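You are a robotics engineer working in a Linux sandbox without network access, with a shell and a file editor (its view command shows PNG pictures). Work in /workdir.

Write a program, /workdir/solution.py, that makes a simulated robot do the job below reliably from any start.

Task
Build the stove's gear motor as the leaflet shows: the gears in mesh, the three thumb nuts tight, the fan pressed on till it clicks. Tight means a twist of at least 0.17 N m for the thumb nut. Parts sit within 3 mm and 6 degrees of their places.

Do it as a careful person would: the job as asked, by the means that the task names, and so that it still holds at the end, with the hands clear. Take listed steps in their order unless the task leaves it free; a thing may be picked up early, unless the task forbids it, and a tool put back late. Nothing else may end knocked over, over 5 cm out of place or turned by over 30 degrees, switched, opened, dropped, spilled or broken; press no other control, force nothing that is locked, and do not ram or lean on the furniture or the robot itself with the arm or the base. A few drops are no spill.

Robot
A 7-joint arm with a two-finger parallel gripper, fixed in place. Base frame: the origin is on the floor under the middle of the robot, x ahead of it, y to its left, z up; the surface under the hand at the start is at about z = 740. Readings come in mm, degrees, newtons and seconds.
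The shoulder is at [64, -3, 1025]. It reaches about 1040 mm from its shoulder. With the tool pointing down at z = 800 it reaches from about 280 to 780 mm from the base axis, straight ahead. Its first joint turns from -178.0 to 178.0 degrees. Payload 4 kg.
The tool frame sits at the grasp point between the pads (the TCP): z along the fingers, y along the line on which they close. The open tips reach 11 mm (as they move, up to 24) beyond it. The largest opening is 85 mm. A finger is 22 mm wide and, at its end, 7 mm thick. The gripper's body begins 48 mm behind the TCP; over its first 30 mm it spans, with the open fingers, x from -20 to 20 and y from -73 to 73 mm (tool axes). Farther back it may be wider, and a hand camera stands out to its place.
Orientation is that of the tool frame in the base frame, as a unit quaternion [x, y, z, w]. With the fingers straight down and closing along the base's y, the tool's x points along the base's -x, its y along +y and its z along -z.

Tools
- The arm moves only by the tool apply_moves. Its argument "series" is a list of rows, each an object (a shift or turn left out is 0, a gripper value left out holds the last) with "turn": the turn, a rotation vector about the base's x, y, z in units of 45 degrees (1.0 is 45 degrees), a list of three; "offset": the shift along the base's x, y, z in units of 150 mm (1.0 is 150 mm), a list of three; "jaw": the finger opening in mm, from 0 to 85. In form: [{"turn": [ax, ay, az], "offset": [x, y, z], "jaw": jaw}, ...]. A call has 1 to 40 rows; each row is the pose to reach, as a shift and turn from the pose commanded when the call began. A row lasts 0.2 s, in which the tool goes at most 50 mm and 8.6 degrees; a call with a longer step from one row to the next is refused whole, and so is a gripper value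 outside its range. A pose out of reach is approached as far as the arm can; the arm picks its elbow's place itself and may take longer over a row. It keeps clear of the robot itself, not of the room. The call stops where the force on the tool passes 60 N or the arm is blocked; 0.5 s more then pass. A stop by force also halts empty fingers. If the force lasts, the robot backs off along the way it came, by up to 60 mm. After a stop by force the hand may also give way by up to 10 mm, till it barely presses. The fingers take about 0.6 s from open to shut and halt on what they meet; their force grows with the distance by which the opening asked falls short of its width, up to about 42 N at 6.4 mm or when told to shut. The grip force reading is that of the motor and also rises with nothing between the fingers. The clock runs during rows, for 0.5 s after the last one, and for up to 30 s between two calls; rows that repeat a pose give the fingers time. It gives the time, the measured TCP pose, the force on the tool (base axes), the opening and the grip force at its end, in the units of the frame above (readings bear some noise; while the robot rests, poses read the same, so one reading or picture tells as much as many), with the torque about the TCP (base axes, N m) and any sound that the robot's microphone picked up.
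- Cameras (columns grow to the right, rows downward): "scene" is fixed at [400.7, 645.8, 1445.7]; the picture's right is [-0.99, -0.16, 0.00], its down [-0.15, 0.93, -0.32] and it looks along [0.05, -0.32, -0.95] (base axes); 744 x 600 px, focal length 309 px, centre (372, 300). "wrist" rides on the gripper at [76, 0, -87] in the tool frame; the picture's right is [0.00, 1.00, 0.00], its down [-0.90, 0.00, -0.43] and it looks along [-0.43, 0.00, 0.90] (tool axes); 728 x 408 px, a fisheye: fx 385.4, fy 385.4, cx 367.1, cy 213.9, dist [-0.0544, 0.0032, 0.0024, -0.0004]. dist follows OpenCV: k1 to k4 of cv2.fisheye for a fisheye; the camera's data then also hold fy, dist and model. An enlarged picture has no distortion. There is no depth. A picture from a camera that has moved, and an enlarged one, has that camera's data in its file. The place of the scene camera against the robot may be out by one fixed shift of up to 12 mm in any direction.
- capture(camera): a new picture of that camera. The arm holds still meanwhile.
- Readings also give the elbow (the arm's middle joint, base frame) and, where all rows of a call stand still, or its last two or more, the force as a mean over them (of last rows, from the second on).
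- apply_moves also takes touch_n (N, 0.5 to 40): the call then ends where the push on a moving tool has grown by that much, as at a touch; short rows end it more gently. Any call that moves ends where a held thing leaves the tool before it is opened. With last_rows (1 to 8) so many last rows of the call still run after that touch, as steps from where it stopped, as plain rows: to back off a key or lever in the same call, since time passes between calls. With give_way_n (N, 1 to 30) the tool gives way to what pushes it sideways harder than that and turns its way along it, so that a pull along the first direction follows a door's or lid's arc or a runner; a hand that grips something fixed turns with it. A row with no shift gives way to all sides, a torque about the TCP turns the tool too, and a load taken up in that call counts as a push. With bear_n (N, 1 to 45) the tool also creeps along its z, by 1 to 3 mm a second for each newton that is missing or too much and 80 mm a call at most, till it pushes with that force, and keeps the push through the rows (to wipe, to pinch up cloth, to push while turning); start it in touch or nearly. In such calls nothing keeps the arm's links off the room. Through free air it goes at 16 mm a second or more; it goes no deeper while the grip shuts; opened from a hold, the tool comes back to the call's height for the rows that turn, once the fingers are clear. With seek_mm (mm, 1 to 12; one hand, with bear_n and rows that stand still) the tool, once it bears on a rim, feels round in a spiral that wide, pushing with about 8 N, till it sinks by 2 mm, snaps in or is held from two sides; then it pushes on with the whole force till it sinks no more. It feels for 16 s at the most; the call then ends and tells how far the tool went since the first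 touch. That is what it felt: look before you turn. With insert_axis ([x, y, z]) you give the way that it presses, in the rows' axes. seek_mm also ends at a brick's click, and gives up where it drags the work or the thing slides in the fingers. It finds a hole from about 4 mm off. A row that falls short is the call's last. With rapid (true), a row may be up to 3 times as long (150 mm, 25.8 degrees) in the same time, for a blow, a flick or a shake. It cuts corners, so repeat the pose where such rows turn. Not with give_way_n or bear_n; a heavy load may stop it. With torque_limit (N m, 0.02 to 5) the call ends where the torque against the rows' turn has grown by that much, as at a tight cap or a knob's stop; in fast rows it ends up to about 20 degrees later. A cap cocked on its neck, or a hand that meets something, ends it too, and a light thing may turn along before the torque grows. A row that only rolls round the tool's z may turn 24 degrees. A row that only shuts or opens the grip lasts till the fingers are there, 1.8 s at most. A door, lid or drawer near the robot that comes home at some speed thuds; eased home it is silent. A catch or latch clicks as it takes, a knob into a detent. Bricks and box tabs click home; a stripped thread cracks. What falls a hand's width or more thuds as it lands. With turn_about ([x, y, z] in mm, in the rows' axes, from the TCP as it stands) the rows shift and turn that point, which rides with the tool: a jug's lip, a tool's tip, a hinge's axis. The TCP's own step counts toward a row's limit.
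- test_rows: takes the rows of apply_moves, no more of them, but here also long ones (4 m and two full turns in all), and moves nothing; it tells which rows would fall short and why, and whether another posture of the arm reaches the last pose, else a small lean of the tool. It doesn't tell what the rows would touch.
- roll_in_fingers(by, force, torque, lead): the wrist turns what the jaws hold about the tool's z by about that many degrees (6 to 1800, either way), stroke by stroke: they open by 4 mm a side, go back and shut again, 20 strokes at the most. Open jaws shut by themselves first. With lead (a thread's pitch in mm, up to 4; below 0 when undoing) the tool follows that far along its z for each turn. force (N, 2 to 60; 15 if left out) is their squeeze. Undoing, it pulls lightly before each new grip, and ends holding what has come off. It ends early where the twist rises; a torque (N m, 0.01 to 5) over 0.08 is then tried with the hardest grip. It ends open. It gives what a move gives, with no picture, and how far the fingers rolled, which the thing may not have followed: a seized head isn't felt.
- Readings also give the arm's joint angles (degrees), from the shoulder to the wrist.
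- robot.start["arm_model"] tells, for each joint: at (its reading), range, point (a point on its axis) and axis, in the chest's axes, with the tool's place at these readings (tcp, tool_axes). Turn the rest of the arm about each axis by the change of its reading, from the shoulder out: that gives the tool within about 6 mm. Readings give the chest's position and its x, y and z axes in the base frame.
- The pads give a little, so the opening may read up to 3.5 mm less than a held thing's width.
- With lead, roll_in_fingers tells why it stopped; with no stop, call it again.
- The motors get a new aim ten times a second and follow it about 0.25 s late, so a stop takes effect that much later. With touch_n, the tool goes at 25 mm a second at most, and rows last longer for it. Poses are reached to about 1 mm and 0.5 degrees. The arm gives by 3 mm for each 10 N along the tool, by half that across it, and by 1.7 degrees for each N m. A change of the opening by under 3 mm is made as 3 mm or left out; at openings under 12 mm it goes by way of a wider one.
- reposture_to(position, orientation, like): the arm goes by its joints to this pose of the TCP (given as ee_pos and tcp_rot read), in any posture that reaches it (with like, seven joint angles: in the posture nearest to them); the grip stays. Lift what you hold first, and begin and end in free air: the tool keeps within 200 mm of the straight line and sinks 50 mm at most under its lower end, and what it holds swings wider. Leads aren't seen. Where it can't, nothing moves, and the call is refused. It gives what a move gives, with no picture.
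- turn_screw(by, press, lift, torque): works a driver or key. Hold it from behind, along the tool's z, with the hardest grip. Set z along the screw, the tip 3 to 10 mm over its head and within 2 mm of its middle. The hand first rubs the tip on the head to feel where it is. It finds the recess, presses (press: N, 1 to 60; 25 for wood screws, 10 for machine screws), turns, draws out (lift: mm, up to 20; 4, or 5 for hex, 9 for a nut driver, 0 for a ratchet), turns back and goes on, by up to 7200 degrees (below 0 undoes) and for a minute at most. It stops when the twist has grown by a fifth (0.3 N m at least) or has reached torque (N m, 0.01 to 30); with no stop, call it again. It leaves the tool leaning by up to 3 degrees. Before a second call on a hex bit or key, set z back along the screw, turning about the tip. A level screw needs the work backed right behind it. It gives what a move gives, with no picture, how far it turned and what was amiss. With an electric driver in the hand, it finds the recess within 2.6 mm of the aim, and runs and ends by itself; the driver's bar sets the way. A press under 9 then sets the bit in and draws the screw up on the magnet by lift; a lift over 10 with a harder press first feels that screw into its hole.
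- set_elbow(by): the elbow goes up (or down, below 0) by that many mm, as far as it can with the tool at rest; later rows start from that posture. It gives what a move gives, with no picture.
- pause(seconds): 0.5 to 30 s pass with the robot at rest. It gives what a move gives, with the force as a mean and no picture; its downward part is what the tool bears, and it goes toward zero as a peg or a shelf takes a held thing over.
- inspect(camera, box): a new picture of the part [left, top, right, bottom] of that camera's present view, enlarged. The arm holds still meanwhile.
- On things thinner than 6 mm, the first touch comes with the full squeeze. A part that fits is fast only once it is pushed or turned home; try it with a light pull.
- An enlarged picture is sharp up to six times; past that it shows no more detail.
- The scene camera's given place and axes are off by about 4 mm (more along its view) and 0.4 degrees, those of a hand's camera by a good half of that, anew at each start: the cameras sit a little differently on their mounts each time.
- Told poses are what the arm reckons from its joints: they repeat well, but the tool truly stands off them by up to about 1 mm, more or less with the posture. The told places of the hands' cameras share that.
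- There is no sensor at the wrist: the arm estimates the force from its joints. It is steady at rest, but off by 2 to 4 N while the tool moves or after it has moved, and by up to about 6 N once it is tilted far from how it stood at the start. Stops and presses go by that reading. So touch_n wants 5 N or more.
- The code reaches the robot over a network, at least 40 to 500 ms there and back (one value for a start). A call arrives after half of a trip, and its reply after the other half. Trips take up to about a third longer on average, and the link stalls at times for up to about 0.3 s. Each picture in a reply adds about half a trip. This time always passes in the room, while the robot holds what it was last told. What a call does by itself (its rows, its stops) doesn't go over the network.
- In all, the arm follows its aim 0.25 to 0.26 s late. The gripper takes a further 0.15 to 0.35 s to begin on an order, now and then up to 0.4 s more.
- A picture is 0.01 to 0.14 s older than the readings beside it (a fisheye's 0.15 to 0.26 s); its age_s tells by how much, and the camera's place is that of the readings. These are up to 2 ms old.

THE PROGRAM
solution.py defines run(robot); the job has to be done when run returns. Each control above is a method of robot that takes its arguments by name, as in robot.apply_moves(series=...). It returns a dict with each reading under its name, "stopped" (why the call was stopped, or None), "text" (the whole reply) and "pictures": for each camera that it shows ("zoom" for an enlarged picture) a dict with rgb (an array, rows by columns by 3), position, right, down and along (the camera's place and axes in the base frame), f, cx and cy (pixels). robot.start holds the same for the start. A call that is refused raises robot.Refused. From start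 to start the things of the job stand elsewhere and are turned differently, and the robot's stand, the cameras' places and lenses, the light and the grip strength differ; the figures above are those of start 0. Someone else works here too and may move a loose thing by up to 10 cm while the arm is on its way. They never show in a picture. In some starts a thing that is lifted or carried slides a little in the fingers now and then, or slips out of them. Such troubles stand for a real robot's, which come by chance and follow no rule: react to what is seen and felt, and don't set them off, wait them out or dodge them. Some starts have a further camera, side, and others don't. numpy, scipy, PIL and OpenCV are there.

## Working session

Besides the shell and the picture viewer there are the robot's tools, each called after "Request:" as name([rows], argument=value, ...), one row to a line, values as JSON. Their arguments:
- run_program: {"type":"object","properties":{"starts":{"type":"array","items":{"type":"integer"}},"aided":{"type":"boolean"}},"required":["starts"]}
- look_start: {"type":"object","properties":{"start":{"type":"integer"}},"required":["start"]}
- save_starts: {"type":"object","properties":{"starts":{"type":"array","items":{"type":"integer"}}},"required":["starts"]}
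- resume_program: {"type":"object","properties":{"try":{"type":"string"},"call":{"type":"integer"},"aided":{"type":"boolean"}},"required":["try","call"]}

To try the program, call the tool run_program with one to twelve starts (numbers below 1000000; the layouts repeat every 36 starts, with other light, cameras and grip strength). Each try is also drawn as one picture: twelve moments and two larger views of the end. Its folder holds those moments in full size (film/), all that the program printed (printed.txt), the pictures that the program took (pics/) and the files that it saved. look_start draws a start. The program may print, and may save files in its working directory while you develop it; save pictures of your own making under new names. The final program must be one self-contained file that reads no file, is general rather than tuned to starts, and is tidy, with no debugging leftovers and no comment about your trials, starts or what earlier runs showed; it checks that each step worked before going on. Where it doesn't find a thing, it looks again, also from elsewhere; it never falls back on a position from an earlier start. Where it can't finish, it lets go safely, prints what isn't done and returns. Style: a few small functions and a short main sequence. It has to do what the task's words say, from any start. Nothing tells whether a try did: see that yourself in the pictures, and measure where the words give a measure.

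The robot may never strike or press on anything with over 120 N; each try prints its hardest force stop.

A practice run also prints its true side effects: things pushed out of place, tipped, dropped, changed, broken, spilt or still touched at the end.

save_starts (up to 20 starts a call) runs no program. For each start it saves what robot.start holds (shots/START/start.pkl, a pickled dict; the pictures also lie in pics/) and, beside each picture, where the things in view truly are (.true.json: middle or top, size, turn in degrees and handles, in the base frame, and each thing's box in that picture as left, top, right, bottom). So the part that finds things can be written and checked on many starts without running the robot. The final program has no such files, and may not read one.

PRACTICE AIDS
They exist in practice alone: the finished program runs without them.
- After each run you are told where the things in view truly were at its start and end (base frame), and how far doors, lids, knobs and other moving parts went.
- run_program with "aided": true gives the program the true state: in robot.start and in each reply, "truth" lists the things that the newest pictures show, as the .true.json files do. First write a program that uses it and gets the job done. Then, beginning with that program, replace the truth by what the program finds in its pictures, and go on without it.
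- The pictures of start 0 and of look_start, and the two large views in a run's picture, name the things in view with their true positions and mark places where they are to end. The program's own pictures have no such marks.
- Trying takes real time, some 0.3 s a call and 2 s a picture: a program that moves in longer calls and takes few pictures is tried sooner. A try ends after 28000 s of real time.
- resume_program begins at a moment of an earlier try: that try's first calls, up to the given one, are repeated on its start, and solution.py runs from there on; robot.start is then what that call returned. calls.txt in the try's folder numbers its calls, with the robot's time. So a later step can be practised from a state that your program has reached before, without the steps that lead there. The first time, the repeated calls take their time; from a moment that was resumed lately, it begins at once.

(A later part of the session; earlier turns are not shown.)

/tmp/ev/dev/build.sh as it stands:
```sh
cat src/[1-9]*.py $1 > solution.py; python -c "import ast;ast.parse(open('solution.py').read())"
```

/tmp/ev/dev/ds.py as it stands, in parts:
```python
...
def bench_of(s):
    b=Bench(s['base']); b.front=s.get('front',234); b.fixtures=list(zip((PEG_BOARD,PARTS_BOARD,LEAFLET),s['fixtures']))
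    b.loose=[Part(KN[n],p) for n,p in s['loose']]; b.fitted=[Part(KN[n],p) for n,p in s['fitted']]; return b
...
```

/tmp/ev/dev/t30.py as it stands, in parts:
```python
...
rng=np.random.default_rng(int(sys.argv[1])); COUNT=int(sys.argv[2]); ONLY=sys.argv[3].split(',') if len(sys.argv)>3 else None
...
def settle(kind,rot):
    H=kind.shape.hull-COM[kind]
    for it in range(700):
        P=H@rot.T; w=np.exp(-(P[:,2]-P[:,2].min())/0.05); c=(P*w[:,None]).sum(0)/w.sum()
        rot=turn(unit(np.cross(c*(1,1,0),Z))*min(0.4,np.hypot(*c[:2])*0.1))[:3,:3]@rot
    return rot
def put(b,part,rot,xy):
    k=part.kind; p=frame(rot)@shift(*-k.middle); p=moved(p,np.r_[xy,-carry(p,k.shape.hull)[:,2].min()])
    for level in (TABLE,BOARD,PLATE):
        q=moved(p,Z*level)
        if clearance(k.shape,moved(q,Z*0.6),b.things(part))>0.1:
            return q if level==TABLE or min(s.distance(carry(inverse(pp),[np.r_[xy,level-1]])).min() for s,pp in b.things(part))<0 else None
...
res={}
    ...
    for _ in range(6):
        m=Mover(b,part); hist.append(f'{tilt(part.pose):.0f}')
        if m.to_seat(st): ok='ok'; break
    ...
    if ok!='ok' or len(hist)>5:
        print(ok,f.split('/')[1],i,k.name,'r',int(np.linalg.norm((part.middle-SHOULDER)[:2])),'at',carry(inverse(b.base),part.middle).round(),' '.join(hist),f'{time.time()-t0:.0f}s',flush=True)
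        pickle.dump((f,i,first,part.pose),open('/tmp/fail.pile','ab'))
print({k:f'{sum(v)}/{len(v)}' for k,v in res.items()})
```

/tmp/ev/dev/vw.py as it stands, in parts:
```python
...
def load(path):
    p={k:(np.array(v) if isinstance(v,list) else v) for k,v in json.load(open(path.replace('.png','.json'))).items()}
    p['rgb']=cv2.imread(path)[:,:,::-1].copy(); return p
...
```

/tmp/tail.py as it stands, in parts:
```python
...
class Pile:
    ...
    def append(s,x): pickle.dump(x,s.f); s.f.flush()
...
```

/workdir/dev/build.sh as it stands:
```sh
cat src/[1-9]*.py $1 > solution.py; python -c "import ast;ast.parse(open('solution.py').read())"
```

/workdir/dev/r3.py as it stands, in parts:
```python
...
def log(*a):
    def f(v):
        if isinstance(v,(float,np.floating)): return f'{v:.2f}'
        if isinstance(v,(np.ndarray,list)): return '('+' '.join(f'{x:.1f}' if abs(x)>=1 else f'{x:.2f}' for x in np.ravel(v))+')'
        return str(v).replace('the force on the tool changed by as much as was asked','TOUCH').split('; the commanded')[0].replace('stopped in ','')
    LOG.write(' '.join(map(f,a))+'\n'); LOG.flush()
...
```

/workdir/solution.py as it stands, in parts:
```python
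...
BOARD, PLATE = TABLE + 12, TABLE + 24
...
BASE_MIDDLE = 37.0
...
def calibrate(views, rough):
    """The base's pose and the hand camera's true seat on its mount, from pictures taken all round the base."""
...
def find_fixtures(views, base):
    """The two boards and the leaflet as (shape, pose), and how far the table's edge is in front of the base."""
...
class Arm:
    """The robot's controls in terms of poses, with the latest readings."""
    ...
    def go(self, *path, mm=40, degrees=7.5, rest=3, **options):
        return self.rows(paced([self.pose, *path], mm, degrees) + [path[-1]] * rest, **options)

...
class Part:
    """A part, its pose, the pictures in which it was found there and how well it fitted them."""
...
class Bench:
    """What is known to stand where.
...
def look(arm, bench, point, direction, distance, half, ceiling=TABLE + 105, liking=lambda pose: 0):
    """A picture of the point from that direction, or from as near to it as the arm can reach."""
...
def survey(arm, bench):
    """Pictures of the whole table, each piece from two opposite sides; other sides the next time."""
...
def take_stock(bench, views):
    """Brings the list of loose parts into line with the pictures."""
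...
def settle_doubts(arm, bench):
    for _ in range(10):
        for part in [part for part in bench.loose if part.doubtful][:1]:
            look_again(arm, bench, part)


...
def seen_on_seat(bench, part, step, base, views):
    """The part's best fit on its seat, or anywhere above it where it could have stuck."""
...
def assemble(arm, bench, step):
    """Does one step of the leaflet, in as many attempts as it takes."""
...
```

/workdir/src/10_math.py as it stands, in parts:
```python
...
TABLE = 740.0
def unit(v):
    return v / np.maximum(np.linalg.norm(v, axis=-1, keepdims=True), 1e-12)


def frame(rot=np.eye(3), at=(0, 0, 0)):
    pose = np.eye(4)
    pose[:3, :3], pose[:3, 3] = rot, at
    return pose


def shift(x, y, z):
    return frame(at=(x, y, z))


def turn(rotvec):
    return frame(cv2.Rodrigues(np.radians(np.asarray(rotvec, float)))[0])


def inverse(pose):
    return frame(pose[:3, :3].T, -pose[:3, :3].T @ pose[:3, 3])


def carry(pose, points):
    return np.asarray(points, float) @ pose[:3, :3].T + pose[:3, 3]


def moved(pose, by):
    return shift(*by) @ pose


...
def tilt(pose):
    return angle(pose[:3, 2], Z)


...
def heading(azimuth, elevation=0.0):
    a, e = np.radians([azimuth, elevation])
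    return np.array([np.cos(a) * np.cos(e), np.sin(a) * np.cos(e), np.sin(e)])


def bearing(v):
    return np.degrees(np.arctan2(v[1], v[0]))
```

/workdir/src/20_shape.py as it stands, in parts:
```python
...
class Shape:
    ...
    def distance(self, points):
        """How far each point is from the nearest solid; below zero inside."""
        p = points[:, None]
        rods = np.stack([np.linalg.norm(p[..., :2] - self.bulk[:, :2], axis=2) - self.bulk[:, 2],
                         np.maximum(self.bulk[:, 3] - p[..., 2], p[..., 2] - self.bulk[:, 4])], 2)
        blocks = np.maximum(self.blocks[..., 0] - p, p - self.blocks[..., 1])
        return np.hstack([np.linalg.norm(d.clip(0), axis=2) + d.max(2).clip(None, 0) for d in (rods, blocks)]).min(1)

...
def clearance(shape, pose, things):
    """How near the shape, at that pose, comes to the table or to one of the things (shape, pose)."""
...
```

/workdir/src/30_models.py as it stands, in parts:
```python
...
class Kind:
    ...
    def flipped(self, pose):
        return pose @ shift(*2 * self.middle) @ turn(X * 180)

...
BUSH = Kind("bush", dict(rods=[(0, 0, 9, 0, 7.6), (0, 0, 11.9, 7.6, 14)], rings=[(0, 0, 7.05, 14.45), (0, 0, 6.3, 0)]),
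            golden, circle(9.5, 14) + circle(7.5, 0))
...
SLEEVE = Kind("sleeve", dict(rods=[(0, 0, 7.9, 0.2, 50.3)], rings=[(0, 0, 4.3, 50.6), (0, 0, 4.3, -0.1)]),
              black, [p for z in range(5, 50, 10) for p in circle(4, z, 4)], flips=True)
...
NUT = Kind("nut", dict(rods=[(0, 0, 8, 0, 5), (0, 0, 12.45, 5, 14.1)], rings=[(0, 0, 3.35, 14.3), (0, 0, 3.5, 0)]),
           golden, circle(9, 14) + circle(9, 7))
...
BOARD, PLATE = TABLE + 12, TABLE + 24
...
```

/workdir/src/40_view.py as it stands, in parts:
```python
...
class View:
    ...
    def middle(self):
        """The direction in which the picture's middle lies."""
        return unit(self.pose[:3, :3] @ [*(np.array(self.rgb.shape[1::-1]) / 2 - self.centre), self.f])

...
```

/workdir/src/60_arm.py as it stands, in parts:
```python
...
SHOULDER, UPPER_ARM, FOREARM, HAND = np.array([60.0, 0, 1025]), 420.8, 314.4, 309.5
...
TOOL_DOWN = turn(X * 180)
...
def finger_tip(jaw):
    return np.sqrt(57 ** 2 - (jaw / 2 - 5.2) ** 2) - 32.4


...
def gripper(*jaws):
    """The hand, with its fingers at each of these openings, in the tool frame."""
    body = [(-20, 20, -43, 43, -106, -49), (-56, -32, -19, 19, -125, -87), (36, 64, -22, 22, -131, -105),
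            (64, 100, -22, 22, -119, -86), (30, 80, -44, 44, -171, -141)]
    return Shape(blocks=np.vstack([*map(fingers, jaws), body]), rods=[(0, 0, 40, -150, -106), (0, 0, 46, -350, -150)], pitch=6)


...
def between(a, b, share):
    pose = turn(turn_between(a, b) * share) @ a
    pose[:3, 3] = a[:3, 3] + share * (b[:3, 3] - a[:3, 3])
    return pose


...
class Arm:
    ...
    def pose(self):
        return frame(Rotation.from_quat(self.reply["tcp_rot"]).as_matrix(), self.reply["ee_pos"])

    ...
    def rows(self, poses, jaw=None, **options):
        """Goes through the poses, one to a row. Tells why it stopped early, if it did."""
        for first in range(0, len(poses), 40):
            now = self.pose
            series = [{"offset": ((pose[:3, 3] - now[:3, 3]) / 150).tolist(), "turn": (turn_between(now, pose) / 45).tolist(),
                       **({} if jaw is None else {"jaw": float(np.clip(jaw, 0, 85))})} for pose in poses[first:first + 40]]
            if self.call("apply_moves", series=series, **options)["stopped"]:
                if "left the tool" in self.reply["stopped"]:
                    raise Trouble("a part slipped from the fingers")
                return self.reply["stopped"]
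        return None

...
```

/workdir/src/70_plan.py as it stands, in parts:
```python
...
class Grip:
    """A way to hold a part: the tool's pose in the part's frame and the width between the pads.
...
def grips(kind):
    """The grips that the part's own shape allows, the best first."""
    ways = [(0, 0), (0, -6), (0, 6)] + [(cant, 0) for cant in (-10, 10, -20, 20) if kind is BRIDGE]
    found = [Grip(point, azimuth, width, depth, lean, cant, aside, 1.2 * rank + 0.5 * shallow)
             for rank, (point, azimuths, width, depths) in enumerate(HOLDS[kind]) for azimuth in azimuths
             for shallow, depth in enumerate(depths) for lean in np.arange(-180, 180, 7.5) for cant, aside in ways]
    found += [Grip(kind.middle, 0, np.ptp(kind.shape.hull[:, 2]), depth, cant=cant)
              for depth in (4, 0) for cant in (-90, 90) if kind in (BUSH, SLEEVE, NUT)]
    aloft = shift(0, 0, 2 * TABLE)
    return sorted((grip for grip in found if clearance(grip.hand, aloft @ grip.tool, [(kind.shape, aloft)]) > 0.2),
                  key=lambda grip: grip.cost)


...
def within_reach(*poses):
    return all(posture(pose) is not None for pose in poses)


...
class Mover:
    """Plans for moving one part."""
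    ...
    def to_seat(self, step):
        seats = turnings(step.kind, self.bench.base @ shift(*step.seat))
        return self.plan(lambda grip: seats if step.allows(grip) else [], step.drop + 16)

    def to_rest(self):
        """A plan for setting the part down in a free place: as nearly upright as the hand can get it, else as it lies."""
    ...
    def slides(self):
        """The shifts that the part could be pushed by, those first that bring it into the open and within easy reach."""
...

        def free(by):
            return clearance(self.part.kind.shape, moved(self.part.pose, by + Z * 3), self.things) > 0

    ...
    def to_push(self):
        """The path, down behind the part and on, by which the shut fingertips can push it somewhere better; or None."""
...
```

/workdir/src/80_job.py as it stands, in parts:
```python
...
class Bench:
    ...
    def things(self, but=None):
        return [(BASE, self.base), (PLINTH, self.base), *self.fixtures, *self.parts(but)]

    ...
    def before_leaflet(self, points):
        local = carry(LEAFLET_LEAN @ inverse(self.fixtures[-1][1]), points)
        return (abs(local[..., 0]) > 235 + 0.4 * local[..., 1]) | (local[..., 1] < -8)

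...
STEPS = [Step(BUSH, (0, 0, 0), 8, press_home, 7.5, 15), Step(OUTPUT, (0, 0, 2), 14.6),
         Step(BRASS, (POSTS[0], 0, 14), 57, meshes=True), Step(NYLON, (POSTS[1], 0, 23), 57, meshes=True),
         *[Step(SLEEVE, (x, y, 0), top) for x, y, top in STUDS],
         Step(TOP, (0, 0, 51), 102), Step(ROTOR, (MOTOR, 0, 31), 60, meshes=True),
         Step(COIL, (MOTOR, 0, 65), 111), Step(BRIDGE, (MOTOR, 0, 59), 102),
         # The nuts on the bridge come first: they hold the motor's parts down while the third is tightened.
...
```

```bash
cd /workdir; cat dev/ds.py; ls runs/*/states.pkl | wc -l; ls -d runs/03[14]_* runs/026_* runs/02[01]_*; sed -n 80,120p dev/r4.py; sed -n 235,330p runs/035_start208/calls.txt | tr '\n' ';' | sed 's/apply_moves/m/g; s/ s / /g'
```

```text
exec(open('dev/cal.py').read())
for f in sorted(glob.glob('src/[3-9]*.py')): exec(open(f).read())
import pickle,time
cv2.setNumThreads(1)
def log(*a): pass
def note(*a): pass
def truly(*a): pass
def DEBUG(*a): pass
def shot(*a,**k): pass
def mk(d,jaw=85):
    v=View.__new__(View); v.__dict__.update(d); v.rgb=cv2.imdecode(d['rgb'],1); v.original=v; v.told=frame(v.told[:3,:3],(v.tool@CAMERA)[:3,3]); v.screens=[(Shape(blocks=fingers(jaw),pitch=50),v.tool)]; return v
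def dataset(run,fresh=False):
    D=pickle.load(open(f'runs/{run}/data.pkl','rb'))
    D['cal']=[mk(v) for v in D['cal']]; D['survey']=[mk(v) for v in D['survey']]
    if os.path.exists(f'runs/{run}/cal3.pkl') and not fresh: D['base'],D['mount']=pickle.load(open(f'runs/{run}/cal3.pkl','rb'))
    else:
        for v in D['cal']: v.pose=v.told
        D['base'],D['mount']=calibrate(D['cal'],spot_base(D['cal'][0])[1]); pickle.dump((D['base'],D['mount']),open(f'runs/{run}/cal3.pkl','wb'))
    for v in D['survey']+D['cal']: v.pose=v.told@D['mount']
    return D
def pile(run,n):
    if os.path.exists(f'runs/{run}/{n}.pkl'): return pickle.load(open(f'runs/{run}/{n}.pkl','rb'))
    f=open(f'runs/{run}/{n}.pile','rb'); out=[]
    while f.peek(1): out.append(pickle.load(f))
    return out
def shots(run,mount=None):
    S=pile(run,'shots')
    for s in S:
        s['view']=mk(s['view'],s['jaw']); s['kind']=KN[s['kind']]
        if mount is not None: s['view'].pose=s['view'].told@mount
    return S
def bench_of(s):
    b=Bench(s['base']); b.front=s.get('front',234); b.fixtures=list(zip((PEG_BOARD,PARTS_BOARD,LEAFLET),s['fixtures']))
    b.loose=[Part(KN[n],p) for n,p in s['loose']]; b.fitted=[Part(KN[n],p) for n,p in s['fitted']]; return b
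N={'flanged bush':BUSH,'output gear':OUTPUT,'brass gear':BRASS,'nylon gear':NYLON,'spacer sleeve':SLEEVE,'top plate':TOP,'motor rotor':ROTOR,'motor coil':COIL,'bearing bridge':BRIDGE,'thumb nut':NUT,'cooling fan':FAN}
KN={k.name:k for k in N.values()}
SETS=(0,2,4,7,10,13,21,22,27,29,31,35)
np.set_printoptions(precision=2,suppress=True,linewidth=200)
def survey_set(run):
    D=dataset(run); f=f'runs/{run}/fix3.pkl'
    if not os.path.exists(f):
        F,front=find_fixtures(D['survey'],D['base']); pickle.dump(([p for _,p in F],front),open(f,'wb'))
    P,front=pickle.load(open(f,'rb')); b=Bench(D['base']); b.front=front; b.fixtures=list(zip((PEG_BOARD,PARTS_BOARD,LEAFLET),P))
    D['parts']=[(N[t['name']],np.array(t['centre'],float),t['tilt']) for t in D['truth'] if t['name'] in N]
    return D,b
def right(k,pose,c,tilt):
    tl=angle(pose[:3,2],Z); tl=min(tl,180-tl) if k.flips else tl; tilt=min(tilt,180-tilt) if k.flips else tilt
    return np.linalg.norm(carry(pose,k.middle)-c)<5.5 and abs(tl-tilt)<7
ALL=[os.path.basename(os.path.dirname(f)) for f in sorted(glob.glob('runs/0[1-9][0-9]_*/data.pkl')) if not f.startswith('runs/010')]
64
runs/020_start45
runs/020_start46
runs/020_start48
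runs/020_start49
runs/020_start51
runs/020_start55
runs/020_start57
runs/020_start63
runs/020_start64
runs/020_start65
runs/020_start67
runs/020_start71
runs/021_start46
runs/021_start49
runs/021_start56
runs/021_start57
runs/021_start62
runs/021_start64
runs/021_start67
runs/021_start68
runs/026_start72
runs/026_start73
runs/026_start74
runs/026_start78
runs/026_start83
runs/026_start85
runs/026_start86
runs/026_start87
runs/031_start100
runs/031_start52
runs/031_start53
runs/031_start58
runs/031_start59
runs/031_start70
runs/031_start79
runs/031_start82
runs/034_start145
runs/034_start146
runs/034_start154
runs/034_start159
runs/034_start161
runs/034_start167
runs/034_start173
runs/034_start174
    except Trouble as t:
        DROP[1]+='no way' in str(t)
        if DROP[1]>1: raise GiveUp(t)
        raise
def assemble(arm,bench,step):
    DROP[:]=RNG.random()<0.55,0
    try: real_assemble(arm,bench,step)
    except (Trouble,GiveUp) as t:
        log('GAVE UP',t,[(p.kind.name,carry(inverse(bench.base),p.middle).round().tolist(),round(tilt(p.pose))) for p in bench.loose if p.kind is step.kind]); pickle.dump(state(arm,bench),open(f'gaveup{STEPS.index(step)}.pkl','wb'))
        if step.kind not in (SLEEVE,NUT): raise Trouble(str(t))
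print=lambda *a: None
235 549.8 m;236 552.8 m;237 553.1 inspect;238 554.5 m;239 557.4 m;240 559.3 m;241 561.2 m;242 564.7 m;243 566.8 m;244 567.1 inspect;245 569.1 m;246 570.8 m;247 572.6 m;248 579.7 m;249 582.0 m;250 584.8 m;251 585.0 inspect;252 588.0 m;253 590.9 m;254 593.4 m;255 593.6 inspect;256 595.0 m;257 598.0 m;258 599.3 m;259 600.6 m;260 602.0 m;261 603.3 m;262 605.2 m;263 606.8 m;264 611.8 m;265 613.9 m;266 614.1 inspect;267 616.2 m;268 617.9 m;269 619.6 m;270 628.4 m;271 630.3 m;272 632.6 m;273 635.4 m;274 635.6 inspect;275 639.9 m;276 644.5 m;277 647.5 m;278 647.8 inspect;279 649.1 m;280 652.0 m;281 653.4 m;282 654.7 m;283 656.0 m;284 657.3 m;285 659.3 m;286 661.1 m;287 664.9 m;288 666.8 m;289 669.5 m;290 671.1 m;291 673.8 m;292 675.4 m;293 675.6 inspect;294 676.7 m;295 679.6 m;296 681.2 m;297 681.4 inspect;298 682.5 m;299 685.4 m;300 687.0 m;301 687.2 inspect;302 702.2 m;303 704.9 m;304 705.9 m;305 709.4 m;306 710.9 m;307 711.1 inspect;308 712.2 m;309 715.2 m;310 716.7 m;311 716.9 inspect;312 718.0 m;313 721.0 m;314 722.5 m;315 722.7 inspect;316 736.1 m;317 738.9 m;318 739.8 m;319 743.3 m;320 744.9 m;321 745.1 inspect;322 746.2 m;323 749.3 m;324 750.8 m;325 751.1 inspect;326 752.2 m;327 757.9 m;328 759.4 m;329 759.7 inspect;330 772.3 m;
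```

```bash
cd /workdir; cat > dev/t50.py <<'E'
"cases: parts that rolled/slid till they met something"
exec(open('dev/t30.py').read().split("runs=[")[0])
runs=[f for f in sorted(glob.glob('runs/0[23][0146]_*/states.pkl')) if len(pickle.load(open(f,'rb')))==15]
def roll(b,part,q,way):
    k=part.kind; things=b.things(part)
    def ok(p): return clearance(k.shape,moved(p,Z*0.6),things)>0.1
    step=4
    for i in range(200):
        p=moved(q,way*step)
        if ok(p): q=p; continue
        if step>1: step=0.5; continue
        c=carry(q,k.middle)
        for yaw in (2,-2,5,-5) if k is SLEEVE else ():
            p=shift(*c)@turn(Z*yaw)@shift(*-c)@moved(q,way*0.5)
            if ok(p): q=p; break
        else: return q
cases=[]
while len(cases)<COUNT:
    f=runs[rng.integers(len(runs))]; S=pickle.load(open(f,'rb'))
    c=[i for i in range(len(S)) if not ONLY or STEPS[i].kind.name.split()[0] in ONLY]
    i=c[rng.integers(len(c))]; b=bench_of(S[i]); st=STEPS[i]; k=st.kind
    ps=[p for p in b.loose if p.kind is k]
    if not ps: continue
    part=ps[0]; rot=settle(k,Rotation.random(random_state=int(rng.integers(1e9))).as_matrix()); q=None
    seat=carry(b.base,st.seat)
    for _ in range(30):
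        t=rng.random(); q=put(b,part,rot,(t*part.middle+(1-t)*seat)[:2]+rng.normal(0,40,2))
        if q is not None: break
    if q is None: continue
    way=unit(np.cross(q[:3,2],Z))*rng.choice([-1,1]) if k is SLEEVE and abs(q[2,2])<0.5 else heading(rng.uniform(0,360))
    q=roll(b,part,q,way)
    if q is None: continue
    q2=put(b,part,q[:3,:3],carry(q,k.middle)[:2])
    if q2 is None or np.linalg.norm(carry(q2,k.middle)-carry(q,k.middle))>1: continue
    if not b.before_leaflet(carry(q,k.middle)) : continue
    cases.append((f,i,q))
pickle.dump(cases,open(f'/tmp/cases{sys.argv[1]}.pkl','wb'))
E
cat > dev/t51.py <<'E'
"can the cases of t50 be brought to their seats?  args: seed 0 [index list]"
IDX=[int(v) for v in __import__('sys').argv[3:]]; __import__('sys').argv[3:]=[]
exec(open('dev/t30.py').read().split("runs=[")[0])
cases=pickle.load(open(f'/tmp/cases{sys.argv[1]}.pkl','rb')); res={}; bad=[]
def rest(b,part,pl):
    k=part.kind; g,s,e=pl; held=inverse(s)@part.pose; new=e@held
    if k.flips and (e@inverse(g.tool))[2,2]*new[2,2]<0: new=k.flipped(new)
    rot=settle(k,new[:3,:3]); p=frame(rot)@shift(*-k.middle); xy=carry(new,k.middle)[:2]
    lv=BOARD if carry(new,k.shape.hull)[:,2].min()>BOARD-1 else TABLE
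    part.pose=moved(p,np.r_[xy,lv-carry(p,k.shape.hull)[:,2].min()])
    return f'[{g.lean:.0f},{g.cant},{g.aside},{g.width:.0f}>{tilt(new):.0f}]'
for n,(f,i,q) in enumerate(cases):
    if IDX and n not in IDX: continue
    S=pickle.load(open(f,'rb')); b=bench_of(S[i]); st=STEPS[i]; k=st.kind; part=[p for p in b.loose if p.kind is k][0]
    part.pose=q; hist=[]; t0=time.time(); ok='LOOP'; at=carry(inverse(b.base),part.middle).round(); r=int(np.linalg.norm((part.middle-SHOULDER)[:2]))
    for _ in range(8):
        m=Mover(b,part); hist.append(f'{tilt(part.pose):.0f}')
        if m.to_seat(st): ok='ok'; break
        pl=m.to_rest()
        if pl: hist.append(rest(b,part,pl)); continue
        gap=lambda o:o.kind.shape.distance(carry(inverse(o.pose)@part.pose,k.shape.hull)).min()
        b.shunned.append((k.shape,part.pose,45))
        for o in sorted(b.loose,key=gap):
            if o is not part and gap(o)<45 and (pl:=Mover(b,o).to_rest()): rest(b,o,pl); hist.append('aside:'+o.kind.name); break
        else:
            path=Mover(b,part).to_push()
            if path is None: ok='NONE'; break
            by=(path[2]-path[1])[:3,3]; part.pose=moved(part.pose,by-3*unit(by)); hist.append(f'push{np.linalg.norm(by):.0f}')
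            q2=put(b,part,part.pose[:3,:3],part.middle[:2]); part.pose=part.pose if q2 is None else q2
    res.setdefault(k.name,[]).append(ok=='ok')
    if ok!='ok': bad.append(n)
    if ok!='ok' or IDX or 'push' in ''.join(hist):
        print(n,ok,f.split('/')[1],i,k.name,'r',r,'at',at,' '.join(hist),f'{time.time()-t0:.0f}s',flush=True)
print({k:f'{sum(v)}/{len(v)}' for k,v in res.items()},'bad',*bad)
E
export OMP_NUM_THREADS=1 OPENBLAS_NUM_THREADS=1
( (time python dev/t50.py 1 60 sleeve) 2>&1 | tail -4; timeout 480 python dev/t51.py 1 0 ) > /tmp/o1.txt 2>&1 &
( (time python dev/t50.py 2 80) 2>&1 | tail -4; timeout 480 python dev/t51.py 2 0 ) > /tmp/o2.txt 2>&1 &
wait; cat /tmp/o1.txt /tmp/o2.txt
```

```text
real	0m31.135s
user	0m30.209s
sys	0m0.170s
9 NONE 034_start173 5 sleeve r 537 at [-146.  -62.  -16.] 90 14s
10 NONE 026_start74 5 sleeve r 605 at [ 90.  78. -16.] 90 21s
13 NONE 020_start48 5 sleeve r 580 at [ 62. -14.   8.] 90 69s
14 NONE 034_start161 6 sleeve r 564 at [52. -2.  8.] 90 60s
15 NONE 034_start146 4 sleeve r 426 at [-114. -105.  -16.] 90 push73 90 30s
20 NONE 021_start46 4 sleeve r 455 at [-254. -135.  -16.] 90 14s
25 NONE 031_start59 6 sleeve r 587 at [120. -78. -16.] 90 aside:nut 90 31s
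28 NONE 020_start45 6 sleeve r 601 at [-89.  29. -16.] 90 17s
31 NONE 026_start72 6 sleeve r 512 at [-283.  -82.  -16.] 90 10s
33 NONE 034_start174 4 sleeve r 439 at [  2. -78. -16.] 90 29s

real	0m25.414s
user	0m24.620s
sys	0m0.109s
8 NONE 020_start55 5 sleeve r 371 at [-54. -79. -16.] 90 29s
21 NONE 020_start45 6 sleeve r 488 at [ -4. -78. -16.] 90 30s
29 NONE 031_start58 5 sleeve r 601 at [68. 33.  8.] 90 74s
32 ok 034_start146 8 rotor r 436 at [-94. -89. -11.] 90 push73 90 [-45,0,0,26>0] 0 9s
44 NONE 034_start167 12 nut r 561 at [ 55. -82. -12.] 90 33s
45 NONE 034_start145 6 sleeve r 562 at [104. -79. -16.] 90 24s
```

```bash
cd /workdir; cp -r src /tmp/src_v2; python - <<'E'
f='src/70_plan.py'; s=open(f).read()
old='''    found += [Grip(kind.middle, 0, np.ptp(kind.shape.hull[:, 2]), depth, cant=cant)
              for depth in (4, 0) for cant in (-90, 90) if kind in (BUSH, SLEEVE, NUT)]
'''
new='''    found += [Grip(kind.middle, 0, np.ptp(kind.shape.hull[:, 2]), depth, cant=cant, aside=aside)
              for depth in (4, 0) for cant in (-90, 90) for aside in (0, -6, 6, -8, 8) if kind in (BUSH, SLEEVE, NUT)]
'''
assert old in s; s=s.replace(old,new)
open(f,'w').write(s)
E
export OMP_NUM_THREADS=1 OPENBLAS_NUM_THREADS=1
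timeout 550 python dev/t51.py 1 0 9 10 13 14 15 20 25 28 31 33 > /tmp/o1.txt 2>&1 &
timeout 550 python dev/t51.py 2 0 8 21 29 32 44 45 > /tmp/o2.txt 2>&1 &
wait; cat /tmp/o1.txt /tmp/o2.txt
```

```text
9 ok 034_start173 5 sleeve r 537 at [-146.  -62.  -16.] 90 [0,-90,-6,51>90] 90 8s
10 ok 026_start74 5 sleeve r 605 at [ 90.  78. -16.] 90 [0,-90,6,51>90] 90 [-52,0,-6,16>0] 0 13s
13 NONE 020_start48 5 sleeve r 580 at [ 62. -14.   8.] 90 80s
14 NONE 034_start161 6 sleeve r 564 at [52. -2.  8.] 90 68s
15 ok 034_start146 4 sleeve r 426 at [-114. -105.  -16.] 90 [0,90,-6,51>90] 90 [-45,0,-6,16>0] 0 9s
20 ok 021_start46 4 sleeve r 455 at [-254. -135.  -16.] 90 [0,90,-6,51>90] 90 7s
25 ok 031_start59 6 sleeve r 587 at [120. -78. -16.] 90 [0,90,-6,51>90] 90 [-45,0,-6,16>0] 0 13s
28 ok 020_start45 6 sleeve r 601 at [-89.  29. -16.] 90 [0,-90,6,51>90] 90 [-52,0,-6,16>0] 0 9s
31 ok 026_start72 6 sleeve r 512 at [-283.  -82.  -16.] 90 [0,90,-6,51>90] 90 8s
33 ok 034_start174 4 sleeve r 439 at [  2. -78. -16.] 90 [0,90,-6,51>90] 90 [-45,0,-6,16>0] 0 14s
{'sleeve': '8/10'} bad 13 14
8 ok 020_start55 5 sleeve r 371 at [-54. -79. -16.] 90 [0,90,-6,51>90] 90 12s
21 ok 020_start45 6 sleeve r 488 at [ -4. -78. -16.] 90 [0,-90,-6,51>90] 90 12s
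29 NONE 031_start58 5 sleeve r 601 at [68. 33.  8.] 90 79s
32 ok 034_start146 8 rotor r 436 at [-94. -89. -11.] 90 push73 90 [-45,0,0,26>0] 0 13s
44 NONE 034_start167 12 nut r 561 at [ 55. -82. -12.] 90 38s
45 ok 034_start145 6 sleeve r 562 at [104. -79. -16.] 90 [0,90,-6,51>90] 90 12s
{'sleeve': '3/4', 'rotor': '1/1', 'nut': '0/1'} bad 29 44
```

```bash
cd /workdir; python - <<'E'
f='src/70_plan.py'; s=open(f).read()
old=s[s.index("        def free(by):"):]
new='''        def gap(by):
            return clearance(self.part.kind.shape, moved(self.part.pose, by + Z * 3), self.things)

        least, azimuths = min(gap(0 * Z), 0) - 0.5, bearing(self.part.pose[:3, 2]) + np.arange(0, 360, 15)
        lanes = [list(itertools.takewhile(lambda by: gap(by) > least, np.outer(range(10, 80, 10), heading(azimuth))))
                 for azimuth in azimuths]
        return sorted((min(lane[1:], key=drawback) for lane in lanes if len(lane) > 1), key=drawback)

    def to_push(self):
        """The path, down behind the part and on, by which the shut fingertips can push it somewhere better; or None."""
        hand, hull = gripper(0), carry(self.part.pose, self.part.kind.shape.hull)
        leans = sorted(itertools.product(range(-60, 61, 20), repeat=2), key=np.linalg.norm)
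        for aside, by, lean, twist in itertools.product((0, -7, 7), self.slides(), leans, range(0, 360, 90)):
            tool, way = turn(Z * bearing(by)) @ turn((*lean, 0)) @ turn(Z * twist) @ TOOL_DOWN, unit(by)
            tips = carry(tool, hand.hull[hand.hull[:, 2] > finger_tip(0) - 9])
            tips += (offset := self.part.middle + aside * np.cross(Z, way) - tips.mean(0))
            behind, above = (hull @ way).min() - (tips @ way).max() - 3, hull[:, 2].min() - tips[:, 2].min() + 3
            tool = moved(tool, offset + way * behind + Z * above)
            path = [tool @ shift(0, 0, -45), tool, moved(tool, by + 3 * way)]
            if (within_reach(*path, path[2] @ shift(0, 0, -45))
                    and all(clearance(hand, pose, self.bench.things()) > 1 for pose in path[1::-1])
                    and all(clearance(hand, between(*path[1:], share), self.things) > 1.5 for share in np.linspace(1, 0, 10))):
                return path
        return None
'''
s=s.replace(old,new)
open(f,'w').write(s)
E
export OMP_NUM_THREADS=1 OPENBLAS_NUM_THREADS=1
timeout 400 python dev/t51.py 1 0 13 14 > /tmp/o1.txt 2>&1 &
timeout 400 python dev/t51.py 2 0 44 32 29 > /tmp/o2.txt 2>&1 &
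wait; cat /tmp/o1.txt /tmp/o2.txt
```

```text
13 NONE 020_start48 5 sleeve r 580 at [ 62. -14.   8.] 90 106s
14 NONE 034_start161 6 sleeve r 564 at [52. -2.  8.] 90 99s
{'sleeve': '0/2'} bad 13 14
29 NONE 031_start58 5 sleeve r 601 at [68. 33.  8.] 90 95s
32 ok 034_start146 8 rotor r 436 at [-94. -89. -11.] 90 push73 90 [-45,0,0,26>0] 0 12s
44 ok 034_start167 12 nut r 561 at [ 55. -82. -12.] 90 push73 90 [-60,0,6,25>0] 0 51s
{'sleeve': '0/1', 'rotor': '1/1', 'nut': '1/1'} bad 29
```

```bash
cd /workdir; cat runs/035_start208/pics/000_scene.json | head -c 600; echo; cp dev/r3.py dev/r7.py; cat >> dev/r7.py <<'E'

def resumed(robot):
    robot.start['pictures']={'wrist':robot.capture(camera='wrist')['pictures']['wrist']}
    arm=Arm(robot); rough=turn(Z*0)@shift(560.3,244,PLATE)@turn(Z*-90.3)
    arm.go(moved(arm.pose,Z*50))
    middle,azimuth=carry(rough,(BASE_MIDDLE,0,30)),bearing(rough[:3,3]-SHOULDER)
    views=[v for r,e in ((0,72),(100,55),(-100,55),(165,50)) for v in look(arm,Bench(rough),middle,heading(azimuth+r,e),305,115,TABLE+170)]
    b=Bench(rough); done=[Part(s.kind,rough@shift(*s.seat)) for s in STEPS[:6]]
    hid=[v.behind([(p.kind.shape,p.pose) for p in done]) for v in views]
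    base,arm.mount=calibrate(hid,rough); b=Bench(base); log('cal',base[:3,3],bearing(base[:3,0]),arm.mount[:3,3])
    for v in views: v.pose=v.told@arm.mount
    ARM[:]=arm,b; DATA['survey']=None
    b.fitted=[Part(s.kind,base@shift(*s.seat)) for s in STEPS[:6]]
    for p,s in list(zip(b.fitted,STEPS))[1:4]:
        f=seen_on_seat(b,p,s,base,views); log(p.kind.name,f.share,f.pose[:3,3]-p.pose[:3,3]); p.pose=f.pose
    views=survey(arm,b); b.fixtures,b.front=find_fixtures(views,b.base); take_stock(b,views); settle_doubts(arm,b)
    for step in STEPS[6:8]: assemble(arm,b,step)
RESUME='x'
E
sh dev/build.sh dev/r7.py
```

```text
{"position": [226.7, 495.5, 1287.7], "right": [-0.5549, -0.8319, 0.0], "down": [-0.6581, 0.4389, -0.6118], "along": [0.509, -0.3395, -0.791], "f": 278.0, "cx": 372.0, "cy": 300.0, "age_s": 0.033}
```

Request:
resume_program(try="035_start208", call=304, aided=true)

```text
start 208: the program ran to its end; ended at 1238 s after 219 calls; force stops 0; side effects: none; picture: runs/036_start208/film.png
truly, at the start (base frame, mm): flanged bush middle [544.0, 482.0, 759.0], turned 141.0 degrees; output gear middle [415.0, 575.0, 781.0], turned -94.0 degrees; brass gear middle [680.0, 551.0, 758.0], turned -121.0 degrees; nylon gear middle [352.0, 315.0, 753.0], turned 68.0 degrees; spacer sleeve middle [385.0, 475.0, 765.0], turned 90.0 degrees; spacer sleeve middle [513.0, 553.0, 777.0], turned -130.0 degrees; spacer sleeve middle [420.0, 656.0, 765.0], turned -55.0 degrees; motor rotor middle [701.0, 221.0, 780.0], turned -65.0 degrees; top plate middle [620.0, -41.0, 775.0], turned -85.0 degrees; motor coil middle [649.0, 140.0, 764.0], turned 25.0 degrees; bearing bridge middle [378.0, -64.0, 750.0], turned 2.0 degrees; thumb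 nut middle [371.0, 65.0, 747.0], turned 37.0 degrees; thumb nut middle [498.0, -98.0, 759.0], turned 127.0 degrees; thumb nut middle [401.0, -269.0, 747.0], turned 163.0 degrees; cooling fan middle [441.0, -163.0, 762.0], turned 110.0 degrees; peg board middle [525.0, 482.0, 761.0], turned -92.0 degrees
truly, at the end (base frame, mm): output gear middle [560.0, 244.0, 807.0], turned -114.0 degrees; brass gear middle [560.0, 208.0, 796.0], turned -110.0 degrees; nylon gear middle [560.0, 172.0, 801.0], turned 33.0 degrees; spacer sleeve middle [560.0, 288.0, 789.0], turned 76.0 degrees; spacer sleeve middle [604.0, 138.0, 789.0], turned -159.0 degrees; spacer sleeve middle [516.0, 138.0, 789.0], turned 165.0 degrees; motor rotor middle [701.0, 221.0, 780.0], turned -65.0 degrees; top plate middle [560.0, 207.0, 826.0], turned -90.0 degrees; motor coil middle [554.0, -36.0, 766.0], turned 0.0 degrees; bearing bridge middle [378.0, -64.0, 750.0], turned 2.0 degrees; thumb nut middle [371.0, 65.0, 747.0], turned 37.0 degrees; thumb nut middle [498.0, -98.0, 759.0], turned 127.0 degrees; thumb nut middle [401.0, -269.0, 747.0], turned 163.0 degrees; cooling fan middle [441.0, -163.0, 762.0], turned 110.0 degrees; parts board middle [551.0, -78.0, 752.0], turned -85.0 degrees; gear motor leaflet middle [853.0, 96.0, 873.0], turned -90.0 degrees
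the sleeve is not where it was; looking again
```

```bash
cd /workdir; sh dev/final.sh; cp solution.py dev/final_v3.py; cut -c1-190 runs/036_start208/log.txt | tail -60
```

```text
unused local circle radius
unused local circle z
unused local black g
unused local blue g
unused local edge_layers direction
unused local edge_layers clear
unused local spot_base smooth
unused local base_as_seen yaws
unused local fingers wide
unused local fingers back
unused local paced mm
unused local paced degrees
unused local rows jaw
unused local rows now
unused local travel lift_needed
unused local grips ways
unused local turnings flips
unused local to_rest righted
unused local placed fall
unused local placed standing
unused local parts but
unused local free_spots disc
unused local room points
unused local lambda pose
unused local find_base middle
unused local find_base azimuth
unused local survey arm
unused local survey aslant
unused local look_round arm
unused local look_round distance
unused local look_round spot
unused local refit bench
unused local lambda x
unused local seen_on_seat bench
unused local seen_on_seat seat
unused local seen_on_seat yaws
unused local seen_on_seat spread
undefined []
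unused ['_', 'run']
unused attrs [] []
lines 1596 long [] []
cal (560.0 243.5 764.0) -90.06 (-0.58 0.84 -2.1)
output gear 0.86 (0.24 0.05 0.70)
brass gear 0.90 (0.01 0.11 0.53)
nylon gear 0.72 (-0.01 0.04 0.70)
 found fan 0.78 at (441.4 -163.5 761.9) tilt 0.00 [err 0 -0 -0 t0]
 found rotor 0.77 at (701.0 220.3 779.7) tilt 0.00 [err 0 -1 -0 t0]
 found top plate 0.84 at (620.3 -41.4 774.0) tilt 0.00 [err 0 -0 -1 t0]
 found nut 0.72 at (401.3 -269.4 747.2) tilt 0.00 [err 0 -0 0 t0]
 found coil 0.84 at (553.8 -36.6 765.9) tilt 8.04 [err -0 -1 -0 t8]
 found nut 0.77 at (370.9 64.4 747.2) tilt 0.00 [err -0 -1 0 t0]
 found nut 0.75 at (498.3 -98.5 759.2) tilt 0.00 [err 0 -1 0 t0]
 found sleeve 0.81 at (522.3 344.1 747.6) tilt 90.28 [err 0 -1 -0 t90]
 found bridge 0.78 at (377.2 -64.9 750.7) tilt 82.16 [err -1 -1 1 t88]
 doubt sleeve
 found sleeve 0.78 at (522.3 344.5 747.4) tilt 89.84 [err 0 -1 -1 t90]
 doubt bridge
 found bridge 0.89 at (377.9 -64.6 749.5) tilt 87.74 [err -0 -1 -1 t88]
== step 6 sleeve t 940.30 call 107
pick sleeve grip (0.00 0.00 25.2) 0 share (0.65 0.73 0.73 0.74) moved 0.86 tilt 89.68 z 747.00
 set down (535.3 403.5 759.0) tilt 89.73 off -0.98 None
 found sleeve 0.88 at (533.8 402.8 760.0) tilt 90.27 [err -0 -0 -0 t90]
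pick sleeve grip (0.00 0.00 42.0) -45.00 share (0.02 0.84 0.87 0.88) moved 0.09 tilt 90.31 z 760.03
TROUBLE the sleeve is not where it was jaw 24.60 at (512.3 444.0 799.4) t 1023.50
 found sleeve 0.84 at (508.0 500.0 759.9) tilt 90.08 [err -0 -1 -0 t90]
pick sleeve grip (0.00 0.00 42.0) -45.00 share (0.88 0.82 0.82 0.86) moved 0.28 tilt 90.11 z 760.13
 set down (496.9 464.5 778.3) tilt 0.31 off 1.12 None
 found sleeve 0.90 at (497.1 464.4 777.3) tilt 0.00 [err 0 -1 0 t180]
pick sleeve grip (0.00 0.00 42.0) 0.00 share (0.86 0.90 0.85 0.88) moved 0.18 tilt 0.00 z 752.00
 sight share 0.67 0.69 slid (-0.08 -0.17 -0.01) (0.11 0.00 0.00) host (0.11 0.06 -0.00)
  above off (-0.56 0.06 104.7) F 0.90 jaw 16.00 
  lowered off (0.21 -0.15 0.10) F 7.60 jaw 16.00 
 seated share 0.68 off 0.12 [err 0 -1 0 t180]
== step 7 top plate t 1163.80 call 199
pick top plate grip (66.0 0.00 3.7) 0.00 share (0.83 0.90 0.82 0.81) moved 0.46 tilt 0.00 z 764.00
 sight share 0.82 0.84 slid (-0.15 -0.08 0.04) (0.00 -0.11 0.10) host (0.25 0.03 0.00)
  above off (0.14 -0.20 53.0) F -0.90 jaw 33.90 
  lowered off (0.94 -0.90 38.5) F -1.30 jaw 33.90 
  sought off (0.44 -0.20 -1.1) F 8.50 jaw 33.90 the tool went since the first touch: [-0.2, 0.4, -0.9]
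 seated share 0.83 off 0.50 [err -0 -0 -0 t0]
END cpu 200.19 MB 390
```

```bash
cd /workdir; export OMP_NUM_THREADS=1 OPENBLAS_NUM_THREADS=1
( python dev/t50.py 3 70 nut,bush,fan,rotor; timeout 530 python dev/t51.py 3 0 ) > /tmp/o1.txt 2>&1 &
( python dev/t50.py 4 70 output,brass,nylon,top,coil,bridge; timeout 500 python dev/t51.py 4 0 ) > /tmp/o2.txt 2>&1 &
wait; cat /tmp/o1.txt /tmp/o2.txt
```

```text
5 NONE 021_start64 12 nut r 551 at [91. 30.  7.] 180 153s
6 NONE 021_start46 13 nut r 628 at [93. 26. 11.] 47 94s
7 NONE 021_start64 12 nut r 539 at [83. 15. 12.] 90 105s
8 ok 034_start167 0 bush r 803 at [239. 104. -17.] 0 push73 0 29s
13 ok 020_start45 12 nut r 684 at [ 505. -121.  -13.] 47 push73 47 6s
8 ok 021_start64 10 bridge r 500 at [119. -15.  10.] 88 push53 88 [-75,10,0,19>15] 0 68s
```

```bash
cd /workdir; pkill -f t51.py; cmp solution.py dev/final_v3.py && echo same; diff dev/final_v2.py solution.py
```

```text
same
948,949c948,949
<     found += [Grip(kind.middle, 0, np.ptp(kind.shape.hull[:, 2]), depth, cant=cant)
<               for depth in (4, 0) for cant in (-90, 90) if kind in (BUSH, SLEEVE, NUT)]
---
>     found += [Grip(kind.middle, 0, np.ptp(kind.shape.hull[:, 2]), depth, cant=cant, aside=aside)
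>               for depth in (4, 0) for cant in (-90, 90) for aside in (0, -6, 6, -8, 8) if kind in (BUSH, SLEEVE, NUT)]
1057,1058c1057,1058
<         def free(by):
<             return clearance(self.part.kind.shape, moved(self.part.pose, by + Z * 3), self.things) > 0
---
>         def gap(by):
>             return clearance(self.part.kind.shape, moved(self.part.pose, by + Z * 3), self.things)
1060c1060,1062
<         lanes = [list(itertools.takewhile(free, np.outer(range(10, 80, 10), heading(azimuth)))) for azimuth in range(0, 360, 15)]
---
>         least, azimuths = min(gap(0 * Z), 0) - 0.5, bearing(self.part.pose[:3, 2]) + np.arange(0, 360, 15)
>         lanes = [list(itertools.takewhile(lambda by: gap(by) > least, np.outer(range(10, 80, 10), heading(azimuth))))
>                  for azimuth in azimuths]
1067c1069
<         for by, lean, twist in itertools.product(self.slides(), leans, range(0, 360, 90)):
---
>         for aside, by, lean, twist in itertools.product((0, -7, 7), self.slides(), leans, range(0, 360, 90)):
1070c1072
<             tips += (offset := self.part.middle - tips.mean(0))
---
>             tips += (offset := self.part.middle + aside * np.cross(Z, way) - tips.mean(0))
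1075c1077
<                     and all(clearance(hand, pose, self.bench.things()) > 1 for pose in path[:2])
---
>                     and all(clearance(hand, pose, self.bench.things()) > 1 for pose in path[1::-1])
```

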